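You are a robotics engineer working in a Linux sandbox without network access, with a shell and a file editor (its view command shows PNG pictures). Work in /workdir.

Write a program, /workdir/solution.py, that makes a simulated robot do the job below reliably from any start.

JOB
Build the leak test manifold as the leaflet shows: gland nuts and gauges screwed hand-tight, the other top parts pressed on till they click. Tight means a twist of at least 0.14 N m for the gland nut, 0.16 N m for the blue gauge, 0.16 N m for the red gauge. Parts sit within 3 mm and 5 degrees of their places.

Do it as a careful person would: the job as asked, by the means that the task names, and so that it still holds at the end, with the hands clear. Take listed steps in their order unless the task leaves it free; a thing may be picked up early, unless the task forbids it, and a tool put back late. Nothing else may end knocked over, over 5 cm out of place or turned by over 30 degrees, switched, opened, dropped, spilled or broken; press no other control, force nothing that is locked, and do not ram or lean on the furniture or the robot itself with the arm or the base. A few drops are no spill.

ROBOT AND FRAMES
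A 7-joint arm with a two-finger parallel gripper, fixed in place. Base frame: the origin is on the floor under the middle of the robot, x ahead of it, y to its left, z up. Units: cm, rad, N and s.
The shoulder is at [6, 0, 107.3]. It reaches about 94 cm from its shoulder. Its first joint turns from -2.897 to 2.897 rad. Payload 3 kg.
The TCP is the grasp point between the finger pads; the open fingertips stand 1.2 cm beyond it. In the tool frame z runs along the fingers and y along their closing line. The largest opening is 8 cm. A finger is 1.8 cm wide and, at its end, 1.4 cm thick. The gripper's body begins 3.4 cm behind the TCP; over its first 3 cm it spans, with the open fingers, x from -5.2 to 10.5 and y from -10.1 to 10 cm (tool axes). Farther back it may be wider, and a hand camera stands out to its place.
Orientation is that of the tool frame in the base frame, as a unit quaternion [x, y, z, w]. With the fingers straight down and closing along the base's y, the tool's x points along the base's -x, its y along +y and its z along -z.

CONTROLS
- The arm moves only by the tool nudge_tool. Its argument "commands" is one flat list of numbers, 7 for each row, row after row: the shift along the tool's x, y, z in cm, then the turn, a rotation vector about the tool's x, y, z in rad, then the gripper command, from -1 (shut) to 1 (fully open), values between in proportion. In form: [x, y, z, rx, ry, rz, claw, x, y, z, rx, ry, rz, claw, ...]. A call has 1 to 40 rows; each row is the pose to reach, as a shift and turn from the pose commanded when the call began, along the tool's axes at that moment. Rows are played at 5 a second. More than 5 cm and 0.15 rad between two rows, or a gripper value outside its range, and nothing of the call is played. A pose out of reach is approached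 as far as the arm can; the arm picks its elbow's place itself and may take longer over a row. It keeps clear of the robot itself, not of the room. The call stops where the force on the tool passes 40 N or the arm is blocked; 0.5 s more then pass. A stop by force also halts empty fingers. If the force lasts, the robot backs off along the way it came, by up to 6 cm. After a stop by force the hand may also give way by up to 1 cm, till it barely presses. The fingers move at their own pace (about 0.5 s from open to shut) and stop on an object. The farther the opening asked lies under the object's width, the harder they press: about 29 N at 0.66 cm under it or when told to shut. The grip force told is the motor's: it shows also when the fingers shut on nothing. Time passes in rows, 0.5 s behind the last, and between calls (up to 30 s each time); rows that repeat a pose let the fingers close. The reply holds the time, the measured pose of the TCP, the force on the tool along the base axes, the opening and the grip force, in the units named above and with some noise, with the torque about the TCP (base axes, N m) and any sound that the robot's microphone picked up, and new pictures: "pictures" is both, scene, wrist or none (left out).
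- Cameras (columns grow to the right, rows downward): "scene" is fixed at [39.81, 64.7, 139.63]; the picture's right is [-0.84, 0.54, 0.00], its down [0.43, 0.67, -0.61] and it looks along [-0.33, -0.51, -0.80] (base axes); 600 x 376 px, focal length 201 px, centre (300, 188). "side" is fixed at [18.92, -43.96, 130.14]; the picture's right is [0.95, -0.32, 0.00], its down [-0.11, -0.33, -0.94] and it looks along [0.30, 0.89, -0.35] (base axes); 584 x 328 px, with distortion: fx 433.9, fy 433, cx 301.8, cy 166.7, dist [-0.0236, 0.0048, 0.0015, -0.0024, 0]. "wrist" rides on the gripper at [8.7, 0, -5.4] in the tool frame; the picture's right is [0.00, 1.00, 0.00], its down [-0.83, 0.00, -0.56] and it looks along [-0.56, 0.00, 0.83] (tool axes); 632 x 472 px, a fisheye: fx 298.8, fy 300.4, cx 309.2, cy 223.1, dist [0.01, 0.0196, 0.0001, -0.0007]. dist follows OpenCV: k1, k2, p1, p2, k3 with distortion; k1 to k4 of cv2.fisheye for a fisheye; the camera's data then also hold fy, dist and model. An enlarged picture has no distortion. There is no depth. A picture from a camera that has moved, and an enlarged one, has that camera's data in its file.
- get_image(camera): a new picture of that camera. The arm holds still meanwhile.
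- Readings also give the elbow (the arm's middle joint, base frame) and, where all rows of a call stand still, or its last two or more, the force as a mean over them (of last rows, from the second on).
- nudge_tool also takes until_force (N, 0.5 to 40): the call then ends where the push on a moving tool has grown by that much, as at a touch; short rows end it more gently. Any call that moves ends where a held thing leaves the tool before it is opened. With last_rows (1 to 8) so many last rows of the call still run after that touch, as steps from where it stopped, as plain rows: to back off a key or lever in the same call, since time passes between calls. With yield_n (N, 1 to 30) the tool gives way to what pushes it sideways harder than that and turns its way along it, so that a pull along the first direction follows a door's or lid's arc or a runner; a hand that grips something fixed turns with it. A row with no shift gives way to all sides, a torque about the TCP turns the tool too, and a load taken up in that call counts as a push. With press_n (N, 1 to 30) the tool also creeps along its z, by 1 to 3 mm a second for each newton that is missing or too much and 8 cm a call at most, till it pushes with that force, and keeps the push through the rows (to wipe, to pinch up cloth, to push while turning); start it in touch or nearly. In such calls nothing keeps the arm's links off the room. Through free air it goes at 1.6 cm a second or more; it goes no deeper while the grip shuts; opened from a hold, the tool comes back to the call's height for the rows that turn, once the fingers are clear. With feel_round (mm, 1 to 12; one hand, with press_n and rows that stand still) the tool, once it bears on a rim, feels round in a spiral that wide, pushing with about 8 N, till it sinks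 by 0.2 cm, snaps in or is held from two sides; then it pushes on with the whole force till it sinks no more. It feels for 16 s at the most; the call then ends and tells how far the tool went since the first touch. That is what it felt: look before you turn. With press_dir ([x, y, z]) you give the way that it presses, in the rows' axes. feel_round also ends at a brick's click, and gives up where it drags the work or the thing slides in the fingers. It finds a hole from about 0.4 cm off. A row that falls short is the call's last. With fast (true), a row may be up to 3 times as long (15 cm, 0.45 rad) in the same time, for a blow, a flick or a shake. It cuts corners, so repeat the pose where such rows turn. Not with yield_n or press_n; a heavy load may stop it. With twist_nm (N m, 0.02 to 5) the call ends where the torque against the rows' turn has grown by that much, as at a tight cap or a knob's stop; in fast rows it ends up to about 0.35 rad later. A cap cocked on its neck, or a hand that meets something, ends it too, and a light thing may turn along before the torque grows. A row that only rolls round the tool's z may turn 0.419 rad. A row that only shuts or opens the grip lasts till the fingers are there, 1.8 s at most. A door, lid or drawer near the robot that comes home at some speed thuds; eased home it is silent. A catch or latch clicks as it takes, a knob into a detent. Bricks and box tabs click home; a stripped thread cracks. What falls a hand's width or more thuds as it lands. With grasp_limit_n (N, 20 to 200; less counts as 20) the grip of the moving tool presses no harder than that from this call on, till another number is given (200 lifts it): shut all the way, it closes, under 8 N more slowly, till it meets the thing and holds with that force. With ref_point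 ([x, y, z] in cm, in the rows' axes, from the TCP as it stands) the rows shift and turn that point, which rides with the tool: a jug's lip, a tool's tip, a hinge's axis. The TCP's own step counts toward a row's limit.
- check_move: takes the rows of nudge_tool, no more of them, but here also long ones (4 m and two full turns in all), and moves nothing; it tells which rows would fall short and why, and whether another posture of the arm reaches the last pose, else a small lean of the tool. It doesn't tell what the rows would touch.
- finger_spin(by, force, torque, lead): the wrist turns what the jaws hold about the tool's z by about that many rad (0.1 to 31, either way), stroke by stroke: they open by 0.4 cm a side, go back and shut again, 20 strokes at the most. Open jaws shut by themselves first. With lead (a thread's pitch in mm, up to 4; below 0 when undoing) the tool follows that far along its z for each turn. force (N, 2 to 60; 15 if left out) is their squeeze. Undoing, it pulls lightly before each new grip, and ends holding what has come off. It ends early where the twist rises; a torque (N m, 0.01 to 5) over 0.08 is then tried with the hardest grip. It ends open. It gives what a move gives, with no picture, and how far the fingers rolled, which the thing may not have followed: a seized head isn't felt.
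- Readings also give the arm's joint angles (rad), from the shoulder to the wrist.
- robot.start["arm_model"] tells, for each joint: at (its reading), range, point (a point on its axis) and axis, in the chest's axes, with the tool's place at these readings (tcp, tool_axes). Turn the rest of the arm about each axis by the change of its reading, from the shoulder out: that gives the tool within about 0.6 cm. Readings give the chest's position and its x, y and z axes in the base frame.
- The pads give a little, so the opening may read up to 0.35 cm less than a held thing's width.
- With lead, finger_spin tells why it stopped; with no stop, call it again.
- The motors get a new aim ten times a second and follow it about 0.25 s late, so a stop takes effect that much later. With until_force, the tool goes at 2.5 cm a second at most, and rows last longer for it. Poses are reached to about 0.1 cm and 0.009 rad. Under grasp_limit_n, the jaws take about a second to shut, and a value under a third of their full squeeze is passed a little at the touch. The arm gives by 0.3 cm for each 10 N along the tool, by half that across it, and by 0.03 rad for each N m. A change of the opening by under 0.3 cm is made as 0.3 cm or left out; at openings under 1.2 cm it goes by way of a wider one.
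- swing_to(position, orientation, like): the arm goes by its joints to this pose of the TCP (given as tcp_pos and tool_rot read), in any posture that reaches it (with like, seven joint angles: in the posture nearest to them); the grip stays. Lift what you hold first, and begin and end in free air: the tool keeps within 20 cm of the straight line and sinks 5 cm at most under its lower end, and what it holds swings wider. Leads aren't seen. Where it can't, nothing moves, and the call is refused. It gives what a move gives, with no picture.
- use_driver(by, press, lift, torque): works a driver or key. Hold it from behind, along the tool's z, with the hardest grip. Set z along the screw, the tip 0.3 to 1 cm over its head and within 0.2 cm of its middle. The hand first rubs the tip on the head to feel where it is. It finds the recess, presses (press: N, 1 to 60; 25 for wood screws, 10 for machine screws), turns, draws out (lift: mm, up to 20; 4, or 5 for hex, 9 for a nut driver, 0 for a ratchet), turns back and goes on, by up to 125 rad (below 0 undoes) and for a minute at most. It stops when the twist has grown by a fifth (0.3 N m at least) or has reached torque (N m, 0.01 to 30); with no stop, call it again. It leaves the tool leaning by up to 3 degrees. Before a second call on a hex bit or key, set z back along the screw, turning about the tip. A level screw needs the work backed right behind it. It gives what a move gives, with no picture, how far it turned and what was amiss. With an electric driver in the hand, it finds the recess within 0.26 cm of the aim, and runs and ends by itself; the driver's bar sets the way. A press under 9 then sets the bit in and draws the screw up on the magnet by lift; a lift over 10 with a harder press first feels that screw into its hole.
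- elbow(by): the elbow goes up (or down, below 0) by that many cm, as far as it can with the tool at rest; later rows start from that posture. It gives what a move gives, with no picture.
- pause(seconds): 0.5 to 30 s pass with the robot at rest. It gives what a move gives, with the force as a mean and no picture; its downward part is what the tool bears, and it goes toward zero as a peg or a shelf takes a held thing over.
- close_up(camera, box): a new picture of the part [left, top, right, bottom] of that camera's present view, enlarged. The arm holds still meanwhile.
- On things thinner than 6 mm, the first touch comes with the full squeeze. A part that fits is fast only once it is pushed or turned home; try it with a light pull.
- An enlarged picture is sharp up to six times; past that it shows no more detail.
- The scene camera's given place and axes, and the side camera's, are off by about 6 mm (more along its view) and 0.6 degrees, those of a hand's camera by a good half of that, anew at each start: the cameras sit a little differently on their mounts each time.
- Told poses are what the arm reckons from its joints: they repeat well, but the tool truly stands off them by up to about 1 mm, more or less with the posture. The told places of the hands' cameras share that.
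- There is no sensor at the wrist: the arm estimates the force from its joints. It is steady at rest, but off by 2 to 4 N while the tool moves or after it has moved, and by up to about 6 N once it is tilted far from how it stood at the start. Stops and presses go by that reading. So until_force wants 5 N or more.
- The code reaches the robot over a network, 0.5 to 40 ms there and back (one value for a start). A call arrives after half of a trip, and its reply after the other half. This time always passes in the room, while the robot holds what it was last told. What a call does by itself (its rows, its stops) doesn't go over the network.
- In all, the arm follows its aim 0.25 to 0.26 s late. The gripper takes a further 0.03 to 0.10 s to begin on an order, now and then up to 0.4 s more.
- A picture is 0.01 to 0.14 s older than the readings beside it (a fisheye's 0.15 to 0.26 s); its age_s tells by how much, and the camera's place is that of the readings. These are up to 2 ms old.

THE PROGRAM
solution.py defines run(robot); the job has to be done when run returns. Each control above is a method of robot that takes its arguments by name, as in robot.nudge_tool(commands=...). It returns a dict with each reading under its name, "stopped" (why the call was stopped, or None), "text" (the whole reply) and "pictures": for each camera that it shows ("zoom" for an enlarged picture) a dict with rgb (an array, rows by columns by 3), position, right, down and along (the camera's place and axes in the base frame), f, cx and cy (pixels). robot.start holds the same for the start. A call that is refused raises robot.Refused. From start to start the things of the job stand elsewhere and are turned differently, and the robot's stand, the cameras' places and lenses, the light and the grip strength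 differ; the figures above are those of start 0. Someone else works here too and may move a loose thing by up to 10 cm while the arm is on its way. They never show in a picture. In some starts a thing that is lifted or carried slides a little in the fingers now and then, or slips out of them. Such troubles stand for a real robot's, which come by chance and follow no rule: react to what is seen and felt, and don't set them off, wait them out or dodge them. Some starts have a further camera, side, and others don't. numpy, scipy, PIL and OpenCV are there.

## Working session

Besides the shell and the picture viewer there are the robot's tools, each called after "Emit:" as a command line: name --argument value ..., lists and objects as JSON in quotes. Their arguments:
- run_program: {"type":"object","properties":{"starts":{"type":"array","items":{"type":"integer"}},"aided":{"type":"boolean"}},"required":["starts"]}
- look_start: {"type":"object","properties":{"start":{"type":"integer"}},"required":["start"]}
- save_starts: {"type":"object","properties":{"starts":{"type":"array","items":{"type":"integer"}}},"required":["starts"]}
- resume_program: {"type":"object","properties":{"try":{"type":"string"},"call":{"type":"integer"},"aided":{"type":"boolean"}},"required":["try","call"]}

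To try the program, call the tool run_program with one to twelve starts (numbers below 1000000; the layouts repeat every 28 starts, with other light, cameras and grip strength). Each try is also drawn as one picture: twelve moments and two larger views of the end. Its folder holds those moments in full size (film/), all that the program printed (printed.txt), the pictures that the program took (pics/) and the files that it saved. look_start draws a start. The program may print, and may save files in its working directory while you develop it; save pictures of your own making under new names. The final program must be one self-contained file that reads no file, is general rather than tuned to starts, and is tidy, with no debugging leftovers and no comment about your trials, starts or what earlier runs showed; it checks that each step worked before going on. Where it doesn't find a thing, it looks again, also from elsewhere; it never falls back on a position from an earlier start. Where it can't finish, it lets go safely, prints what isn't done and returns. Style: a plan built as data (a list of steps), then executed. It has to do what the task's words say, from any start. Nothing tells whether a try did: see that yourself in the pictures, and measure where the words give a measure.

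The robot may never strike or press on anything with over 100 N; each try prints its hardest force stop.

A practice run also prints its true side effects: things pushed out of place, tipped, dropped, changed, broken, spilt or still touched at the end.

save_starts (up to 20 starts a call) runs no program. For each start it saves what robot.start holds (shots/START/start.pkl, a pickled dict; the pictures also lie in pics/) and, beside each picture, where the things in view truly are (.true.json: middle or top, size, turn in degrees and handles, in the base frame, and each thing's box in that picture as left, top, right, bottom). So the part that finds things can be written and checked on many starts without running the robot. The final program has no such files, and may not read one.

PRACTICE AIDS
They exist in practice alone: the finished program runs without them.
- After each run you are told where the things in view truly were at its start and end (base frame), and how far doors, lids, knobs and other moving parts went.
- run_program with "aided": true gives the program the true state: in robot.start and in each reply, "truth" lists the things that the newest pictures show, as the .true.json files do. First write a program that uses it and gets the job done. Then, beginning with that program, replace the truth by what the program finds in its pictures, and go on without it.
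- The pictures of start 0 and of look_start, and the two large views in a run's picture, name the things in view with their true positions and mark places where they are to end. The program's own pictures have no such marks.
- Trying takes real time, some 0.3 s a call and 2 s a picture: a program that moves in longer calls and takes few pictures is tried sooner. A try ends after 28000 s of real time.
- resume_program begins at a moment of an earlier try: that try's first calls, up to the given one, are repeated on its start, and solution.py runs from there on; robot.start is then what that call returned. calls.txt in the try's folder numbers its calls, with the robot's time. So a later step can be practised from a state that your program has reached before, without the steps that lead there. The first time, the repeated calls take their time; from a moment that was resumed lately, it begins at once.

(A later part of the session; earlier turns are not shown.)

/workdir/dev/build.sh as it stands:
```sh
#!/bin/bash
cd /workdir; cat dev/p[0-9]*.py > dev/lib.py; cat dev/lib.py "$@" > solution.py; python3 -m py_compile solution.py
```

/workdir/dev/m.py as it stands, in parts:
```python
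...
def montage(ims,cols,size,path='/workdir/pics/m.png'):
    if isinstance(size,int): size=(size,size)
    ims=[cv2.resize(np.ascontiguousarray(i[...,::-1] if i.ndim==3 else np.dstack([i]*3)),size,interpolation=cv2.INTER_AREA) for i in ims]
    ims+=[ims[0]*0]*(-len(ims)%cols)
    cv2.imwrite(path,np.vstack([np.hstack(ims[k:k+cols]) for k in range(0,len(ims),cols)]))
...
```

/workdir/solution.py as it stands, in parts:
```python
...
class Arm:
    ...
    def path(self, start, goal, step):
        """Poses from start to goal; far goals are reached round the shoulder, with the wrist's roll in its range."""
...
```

```bash
cd /workdir && for d in $(ls -dt runs/* | head -5); do echo $d; cut -c1-230 $d/log.txt; done
```

```text
runs/057_start4041
  swing [-28.46  28.36 122.77] [ 0.95 -0.97  0.94  2.    0.74  1.74  1.43]
     #1 swing positio=[-28.46  28.36 122.77] orienta=[-0.18  0.98  0.02  0.  ] like=[ 0.95 -0.97  0.94  2.    0.74  1.74  1.43] [-28.42, 28.41, 122.74] F [1.8, -1.3, -0.9] w 8.0  
     -> None [-28.42  28.41 122.74] [ 0.96 -0.95  0.94  2.    0.73  1.74  1.44]
  swing [-37.1   14.73 124.41] [ 1.29 -0.97  0.94  1.95  0.74  1.74  1.43]
     #2 swing positio=[-37.1   14.73 124.41] orienta=[-0.36  0.93  0.04 -0.  ] like=[ 1.29 -0.97  0.94  1.95  0.74  1.74  1.43] [-37.11, 14.8, 124.41] F [1.7, 0.8, -1.4] w 8.0  
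     -> None [-37.11  14.8  124.41] [ 1.29 -0.96  0.94  1.95  0.73  1.74  1.43]
  swing [-40.4   -1.41 126.05] [ 1.62 -0.97  0.94  1.9   0.74  1.74  1.43]
     #3 swing positio=[-40.4   -1.41 126.05] orienta=[-0.52  0.85  0.05 -0.01] like=[ 1.62 -0.97  0.94  1.9   0.74  1.74  1.43] [-40.36, -1.4, 126.09] F [0.6, 1.4, 0.8] w 8.0  
     -> None [-40.36  -1.4  126.09] [ 1.62 -0.97  0.93  1.9   0.74  1.74  1.43]
  swing [-39.45 -12.4  144.47] [ 1.95 -0.78  0.82  1.54  0.49  1.63  0.95]
     #4 swing positio=[-39.45 -12.4  144.47] orienta=[ 0.81 -0.54 -0.24  0.02] like=[ 1.95 -0.78  0.82  1.54  0.49  1.63  0.95] [-39.4, -12.36, 144.44] F [-0.4, 1.2, 0.9] w 8.0  
     -> None [-39.4  -12.36 144.44] [ 1.93 -0.79  0.82  1.53  0.51  1.64  0.94]
  swing [-32.44 -18.13 162.97] [ 2.27 -0.59  0.71  1.17  0.25  1.51  0.48]
     #5 swing positio=[-32.44 -18.13 162.97] orienta=[ 0.88 -0.19 -0.43 -0.  ] like=[ 2.27 -0.59  0.71  1.17  0.25  1.51  0.48] [-32.49, -18.15, 162.97] F [0.3, 1.9, 1.5] w 8.0  
     -> None [-32.49 -18.15 162.97] [ 2.23 -0.61  0.71  1.17  0.29  1.52  0.46]
  swing [-23.2  -16.66 178.53] [ 2.6 -0.4  0.6  0.8  0.   1.4  0. ]
     #6 swing positio=[-23.2  -16.66 178.53] orienta=[ 0.8   0.07 -0.59 -0.08] like=[ 2.6 -0.4  0.6  0.8  0.   1.4  0. ] [-23.19, -16.6, 178.5] F [-0.7, -0.1, 1.1] w 8.0  
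     -> None [-23.19 -16.6  178.5 ] [ 2.54 -0.42  0.6   0.8   0.07  1.4  -0.02]
  swing [-22.07   7.93 180.47] [ 2.1 -0.4  0.4  0.8  0.   1.4  0. ]
     #7 swing positio=[-22.07   7.93 180.47] orienta=[ 0.76 -0.22 -0.55 -0.26] like=[ 2.1 -0.4  0.4  0.8  0.   1.4  0. ] [-22.11, 7.92, 180.5] F [0.0, 1.6, 1.6] w 8.0  
     -> None [-22.11   7.92 180.5 ] [ 2.05 -0.41  0.41  0.8   0.04  1.4  -0.01]
  swing [ -5.    23.54 181.67] [ 1.6 -0.4  0.2  0.8  0.   1.4  0. ]
     #8 swing positio=[ -5.    23.54 181.67] orienta=[ 0.63 -0.47 -0.46 -0.41] like=[ 1.6 -0.4  0.2  0.8  0.   1.4  0. ] [-4.99, 23.52, 181.66] F [1.2, 2.8, 2.4] w 8.0  
     -> None [ -4.99  23.52 181.66] [ 1.56 -0.41  0.2   0.81  0.04  1.4  -0.01]
  swing [ 17.26  22.1  182.07] [ 1.1 -0.4  0.   0.8  0.   1.4  0. ]
     #9 swing positio=[ 17.26  22.1  182.07] orienta=[-0.41  0.67  0.32  0.53] like=[ 1.1 -0.4  0.   0.8  0.   1.4  0. ] [17.26, 22.03, 182.07] F [1.5, 1.5, 2.4] w 8.0  
     -> None [ 17.26  22.03 182.07] [ 1.08 -0.4   0.    0.8   0.02  1.4  -0.01]
  swing [ 24.11  35.56 165.76] [ 1.1  -0.4   0.    1.23  0.    1.4   0.  ]
     #10 swing positio=[ 24.11  35.56 165.76] orienta=[-0.47  0.77  0.23  0.37] like=[ 1.1  -0.4   0.    1.23  0.    1.4   0.  ] [24.09, 35.52, 165.71] F [2.4, 1.1, 2.4] w 8.0  
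     -> None [ 24.09  35.52 165.71] [ 1.13 -0.4  -0.01  1.24 -0.02  1.4   0.01]
  swing [ 27.22  41.66 144.61] [ 1.1  -0.4   0.    1.67  0.    1.4   0.  ]
     #11 swing positio=[ 27.22  41.66 144.61] orienta=[-0.51  0.83  0.12  0.2 ] like=[ 1.1  -0.4   0.    1.67  0.    1.4   0.  ] [27.18, 41.59, 144.62] F [2.1, 1.5, 0.6] w 8.0  
     -> None [ 27.18  41.59 144.62] [ 1.09 -0.41  0.01  1.67  0.01  1.4  -0.01]
  swing [ 26.01  39.29 122.55] [ 1.1 -0.4  0.   2.1  0.   1.4  0. ]
     #12 swing positio=[ 26.01  39.29 122.55] orienta=[-0.52  0.85  0.01  0.02] like=[ 1.1 -0.4  0.   2.1  0.   1.4  0. ] [25.97, 39.23, 122.57] F [0.8, -0.1, 1.0] w 8.0  
     -> None [ 25.97  39.23 122.57] [ 1.05 -0.41  0.04  2.1   0.02  1.4  -0.01]
match 0.62 [1.  0.1 1.2]
match 0.18 [-1.2 -3.3  1.2]
bearings [-0.01  0.04  0.86 -0.01 -0.    0.01] [19.41 64.68 88.6 ] 5.497 19 [] lacking [] shoulder [ 36.32 -55.18  18.7 ]
  !!!! test
end real 90
runs/057_start5049
  swing [-29.31  27.38 114.79] [ 1.51 -0.59  0.81  2.26  0.43  1.29  1.77]
REFUSED swing_to it found no way there; nothing moved
  swing [-37.68  14.03 117.05] [ 1.84 -0.59  0.81  2.21  0.43  1.29  1.77]
     #1 swing positio=[-37.68  14.03 117.05] orienta=[-0.35  0.94  0.04 -0.03] like=[ 1.84 -0.59  0.81  2.21  0.43  1.29  1.77] [-37.69, 14.11, 117.07] F [0.5, -0.8, 0.5] w 8.0  
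     -> None [-37.69  14.11 117.07] [ 1.81 -0.6   0.83  2.21  0.45  1.3   1.75]
  swing [-40.94  -1.81 119.35] [ 2.18 -0.59  0.81  2.16  0.43  1.29  1.77]
     #2 swing positio=[-40.94  -1.81 119.35] orienta=[-0.5   0.86  0.05 -0.05] like=[ 2.18 -0.59  0.81  2.16  0.43  1.29  1.77] [-40.91, -1.81, 119.34] F [0.8, 1.2, -1.2] w 8.0  
     -> None [-40.91  -1.81 119.34] [ 2.14 -0.61  0.83  2.16  0.46  1.3   1.75]
  swing [-43.77  -9.82 140.81] [ 2.32 -0.52  0.74  1.71  0.29  1.33  1.18]
     #3 swing positio=[-43.77  -9.82 140.81] orienta=[ 0.79 -0.56 -0.23  0.1 ] like=[ 2.32 -0.52  0.74  1.71  0.29  1.33  1.18] [-43.73, -9.8, 140.8] F [-0.3, -0.1, 1.0] w 8.0  
     -> None [-43.73  -9.8  140.8 ] [ 2.31 -0.52  0.74  1.7   0.28  1.33  1.18]
  swing [-37.24 -15.58 161.69] [ 2.46 -0.46  0.67  1.25  0.14  1.36  0.59]
     #4 swing positio=[-37.24 -15.58 161.69] orienta=[ 0.88 -0.22 -0.43  0.06] like=[ 2.46 -0.46  0.67  1.25  0.14  1.36  0.59] [-37.24, -15.55, 161.68] F [-1.2, 0.9, -0.2] w 8.0  
     -> None [-37.24 -15.55 161.68] [ 2.39 -0.48  0.69  1.24  0.2   1.38  0.56]
  swing [-23.22 -16.66 178.54] [ 2.6 -0.4  0.6  0.8  0.   1.4  0. ]
     #5 swing positio=[-23.22 -16.66 178.54] orienta=[ 0.8   0.07 -0.59 -0.08] like=[ 2.6 -0.4  0.6  0.8  0.   1.4  0. ] [-23.22, -16.58, 178.53] F [-0.3, 0.0, 0.6] w 8.0  
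     -> None [-23.22 -16.58 178.53] [ 2.51 -0.43  0.59  0.81  0.1   1.4  -0.04]
  swing [-22.09   7.95 180.48] [ 2.1 -0.4  0.4  0.8  0.   1.4  0. ]
     #6 swing positio=[-22.09   7.95 180.48] orienta=[ 0.76 -0.22 -0.55 -0.26] like=[ 2.1 -0.4  0.4  0.8  0.   1.4  0. ] [-21.99, 7.93, 180.48] F [0.1, -0.3, -0.2] w 8.0  
     -> None [-21.99   7.93 180.48] [ 2.06 -0.41  0.4   0.81  0.04  1.39 -0.01]
  swing [ -5.02  23.55 181.67] [ 1.6 -0.4  0.2  0.8  0.   1.4  0. ]
     #7 swing positio=[ -5.02  23.55 181.67] orienta=[ 0.63 -0.47 -0.46 -0.41] like=[ 1.6 -0.4  0.2  0.8  0.   1.4  0. ] [-4.99, 23.47, 181.65] F [0.2, 0.1, 1.3] w 8.0  
     -> None [ -4.99  23.47 181.65] [ 1.56 -0.4   0.21  0.79  0.04  1.41 -0.01]
  swing [ 17.25  22.12 182.08] [ 1.1 -0.4  0.   0.8  0.   1.4  0. ]
     #8 swing positio=[ 17.25  22.12 182.08] orienta=[-0.41  0.67  0.32  0.53] like=[ 1.1 -0.4  0.   0.8  0.   1.4  0. ] [17.3, 22.1, 182.06] F [1.5, -1.6, 0.8] w 8.0  
     -> None [ 17.3   22.1  182.06] [ 1.09 -0.4  -0.    0.8   0.01  1.4  -0.01]
  swing [ 24.1   35.58 165.76] [ 1.1  -0.4   0.    1.23  0.    1.4   0.  ]
     #9 swing positio=[ 24.1   35.58 165.76] orienta=[-0.47  0.77  0.23  0.37] like=[ 1.1  -0.4   0.    1.23  0.    1.4   0.  ] [24.06, 35.57, 165.81] F [2.4, -1.0, 1.9] w 8.0  
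     -> None [ 24.06  35.57 165.81] [ 1.06 -0.4   0.02  1.23  0.02  1.4  -0.01]
  swing [ 27.2   41.68 144.61] [ 1.1  -0.4   0.    1.67  0.    1.4   0.  ]
     #10 swing positio=[ 27.2   41.68 144.61] orienta=[-0.51  0.83  0.12  0.2 ] like=[ 1.1  -0.4   0.    1.67  0.    1.4   0.  ] [27.17, 41.69, 144.68] F [1.0, -0.5, 0.4] w 8.0  
     -> None [ 27.17  41.69 144.68] [ 1.07 -0.4   0.02  1.67  0.01  1.4  -0.01]
  swing [ 25.99  39.3  122.54] [ 1.1 -0.4  0.   2.1  0.   1.4  0. ]
     #11 swing positio=[ 25.99  39.3  122.54] orienta=[-0.52  0.85  0.01  0.02] like=[ 1.1 -0.4  0.   2.1  0.   1.4  0. ] [25.92, 39.27, 122.58] F [0.4, 1.0, 0.1] w 8.0  
     -> None [ 25.92  39.27 122.58] [ 1.04 -0.41  0.05  2.1   0.02  1.4  -0.02]
match 0.39 [ 1.  -0.3  0. ]
match 0.12 [-5.1 -0.   1.2]
bearings [ 0.24  0.38  0.5   0.01  0.01 -0.  ] [19.47 64.66 88.6 ] 5.498 19 [] lacking [] shoulder [ 36.2  -55.23  18.71]
  !!!! test
end real 97
runs/057_start5127
  swing [-34.18  22.59 111.82] [ 1.12 -1.07  1.1   2.21  0.9   1.57  1.54]
     #1 swing positio=[-34.18  22.59 111.82] orienta=[-0.19  0.98  0.02 -0.  ] like=[ 1.12 -1.07  1.1   2.21  0.9   1.57  1.54] [-34.17, 22.55, 111.86] F [-1.5, -0.7, 0.5] w 8.01  
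     -> None [-34.17  22.55 111.86] [ 1.11 -1.08  1.1   2.21  0.9   1.58  1.53]
  swing [-40.88   7.14 113.29] [ 1.45 -1.07  1.1   2.16  0.9   1.57  1.54]
     #2 swing positio=[-40.88   7.14 113.29] orienta=[-0.37  0.93  0.03 -0.01] like=[ 1.45 -1.07  1.1   2.16  0.9   1.57  1.54] [-40.9, 7.25, 113.35] F [-1.3, -0.6, 1.4] w 8.01  
     -> None [-40.9    7.25 113.35] [ 1.46 -1.05  1.1   2.15  0.88  1.56  1.54]
  swing [-41.62 -10.16 114.77] [ 1.79 -1.07  1.1   2.11  0.9   1.57  1.54]
     #3 swing positio=[-41.62 -10.16 114.77] orienta=[-0.53  0.85  0.04 -0.02] like=[ 1.78 -1.07  1.1   2.11  0.9   1.57  1.54] [-41.63, -10.16, 114.78] F [-0.8, -1.7, 1.0] w 8.01  
     -> None [-41.63 -10.16 114.78] [ 1.79 -1.06  1.1   2.11  0.89  1.56  1.54]
  swing [-40.4  -22.14 137.37] [ 2.06 -0.85  0.93  1.67  0.6   1.51  1.03]
     #4 swing positio=[-40.4  -22.14 137.37] orienta=[ 0.83 -0.5  -0.22  0.05] like=[ 2.06 -0.85  0.93  1.67  0.6   1.51  1.03] [-40.4, -22.08, 137.35] F [-2.4, -0.2, -0.5] w 8.01  
     -> None [-40.4  -22.08 137.35] [ 2.4  -0.56  0.9   1.7   0.23  1.39  1.26]
  swing [-32.46 -24.37 160.39] [ 2.33 -0.62  0.77  1.24  0.3   1.46  0.51]
     #5 swing positio=[-32.46 -24.37 160.39] orienta=[ 0.89 -0.16 -0.42  0.03] like=[ 2.33 -0.62  0.77  1.24  0.3   1.46  0.51] [-32.43, -24.36, 160.39] F [-2.4, -2.9, -1.6] w 8.01  
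     -> None [-32.43 -24.36 160.39] [ 2.29 -0.64  0.76  1.24  0.34  1.46  0.49]
  swing [-23.24 -16.66 178.53] [ 2.6 -0.4  0.6  0.8  0.   1.4  0. ]
     #6 swing positio=[-23.24 -16.66 178.53] orienta=[ 0.8   0.07 -0.59 -0.08] like=[ 2.6 -0.4  0.6  0.8  0.   1.4  0. ] [-23.26, -16.56, 178.54] F [-3.4, -1.6, 0.7] w 8.01  
     -> None [-23.26 -16.56 178.54] [ 2.54 -0.42  0.6   0.8   0.07  1.4  -0.02]
  swing [-22.11   7.95 180.46] [ 2.1 -0.4  0.4  0.8  0.   1.4  0. ]
     #7 swing positio=[-22.11   7.95 180.46] orienta=[ 0.76 -0.22 -0.55 -0.26] like=[ 2.1 -0.4  0.4  0.8  0.   1.4  0. ] [-22.09, 8.01, 180.47] F [-2.8, -2.6, 0.0] w 8.01  
     -> None [-22.09   8.01 180.47] [ 2.05 -0.41  0.4   0.81  0.05  1.4  -0.02]
  swing [ -5.04  23.55 181.66] [ 1.6 -0.4  0.2  0.8  0.   1.4  0. ]
     #8 swing positio=[ -5.04  23.55 181.66] orienta=[ 0.63 -0.47 -0.46 -0.41] like=[ 1.6 -0.4  0.2  0.8  0.   1.4  0. ] [-4.99, 23.57, 181.67] F [0.1, -3.0, 2.6] w 8.01  
     -> None [ -4.99  23.57 181.67] [ 1.55 -0.4   0.21  0.79  0.04  1.41 -0.01]
  swing [ 17.23  22.12 182.06] [ 1.1 -0.4  0.   0.8  0.   1.4  0. ]
     #9 swing positio=[ 17.23  22.12 182.06] orienta=[-0.41  0.67  0.32  0.53] like=[ 1.1 -0.4  0.   0.8  0.   1.4  0. ] [17.26, 22.13, 182.0] F [1.1, -2.0, 2.6] w 8.01  
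     -> None [ 17.26  22.13 182.  ] [ 1.07 -0.41  0.    0.81  0.02  1.4  -0.01]
  swing [ 24.08  35.57 165.75] [ 1.1  -0.4   0.    1.23  0.    1.4   0.  ]
     #10 swing positio=[ 24.08  35.57 165.75] orienta=[-0.47  0.77  0.23  0.37] like=[ 1.1  -0.4   0.    1.23  0.    1.4   0.  ] [24.07, 35.6, 165.64] F [0.5, -1.9, 2.6] w 8.01  
     -> None [ 24.07  35.6  165.64] [ 1.04 -0.41  0.03  1.25  0.03  1.39 -0.02]
  swing [ 27.18  41.68 144.6 ] [ 1.1  -0.4   0.    1.67  0.    1.4   0.  ]
     #11 swing positio=[ 27.18  41.68 144.6 ] orienta=[-0.51  0.83  0.12  0.2 ] like=[ 1.1  -0.4   0.    1.67  0.    1.4   0.  ] [27.12, 41.73, 144.56] F [0.6, -1.4, 1.2] w 8.01  
     -> None [ 27.12  41.73 144.56] [ 1.07 -0.4   0.02  1.67  0.01  1.4  -0.  ]
  swing [ 25.97  39.3  122.54] [ 1.1 -0.4  0.   2.1  0.   1.4  0. ]
     #12 swing positio=[ 25.97  39.3  122.54] orienta=[-0.52  0.85  0.01  0.02] like=[ 1.1 -0.4  0.   2.1  0.   1.4  0. ] [25.99, 39.33, 122.48] F [-0.3, -0.7, -0.5] w 8.01  
     -> None [ 25.99  39.33 122.48] [ 1.04 -0.4   0.05  2.1   0.02  1.4  -0.02]
match 0.58 [1.  0.7 0. ]
match 0.19 [3.  2.3 1.2]
bearings [0.05 0.2  0.16 0.01 0.01 0.01] [15.94 54.25 88.6 ] 5.502 19 [] lacking [] shoulder [ 31.1  -45.54  18.7 ]
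  !!!! test
end real 92
runs/057_start5135
match 0.57 [-0.4  1.6  0. ]
match 0.17 [2.2 3.6 1.2]
bearings [-0.03 -0.09  0.04 -0.    0.01  0.01] [37.81 51.27 88.6 ] 0.781 18 [] lacking [('gland nut', 1)] shoulder [-58.68 -14.04  18.7 ]
  !!!! test
end real 91
runs/057_start1063
match 0.64 [ 1.  -0.5  0. ]
match 0.18 [ 0.2 -2.5  1.2]
bearings [-0.54  0.33 -0.12 -0.    0.    0.  ] [37.13 47.02 88.6 ] 5.494 19 [] lacking [] shoulder [ 11.47 -55.23  18.7 ]
  !!!! test
end real 88
```

```bash
cd /workdir && dev/build.sh && cp solution.py final/v3.py
cat > dev/ends.py <<'EOF'
import sys,glob,cv2,os
from m import montage
if os.path.exists('/workdir/pics/m.png'): os.remove('/workdir/pics/m.png')
ims=[]
for d in sorted(glob.glob('/workdir/runs/%s_start*'%sys.argv[1])):
    im=cv2.imread(d+'/film.png')[600:,640:].copy(); cv2.putText(im,d.split('start')[1],(5,30),0,1,(0,255,0),2); ims.append(im[...,::-1])
montage(ims,3,(640,400))
EOF
cd dev && python3 ends.py 047; ls ../runs/047_start4032/film; ls ../runs/047_start4032/pics | tail -4
```

```text
00_0s.png
01_53s.png
02_90s.png
03_130s.png
04_196s.png
05_271s.png
06_462s.png
07_654s.png
08_880s.png
09_1057s.png
10_1240s.png
11_1382s.png
608_zoom.json
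608_zoom.png
631_zoom.json
631_zoom.png
```

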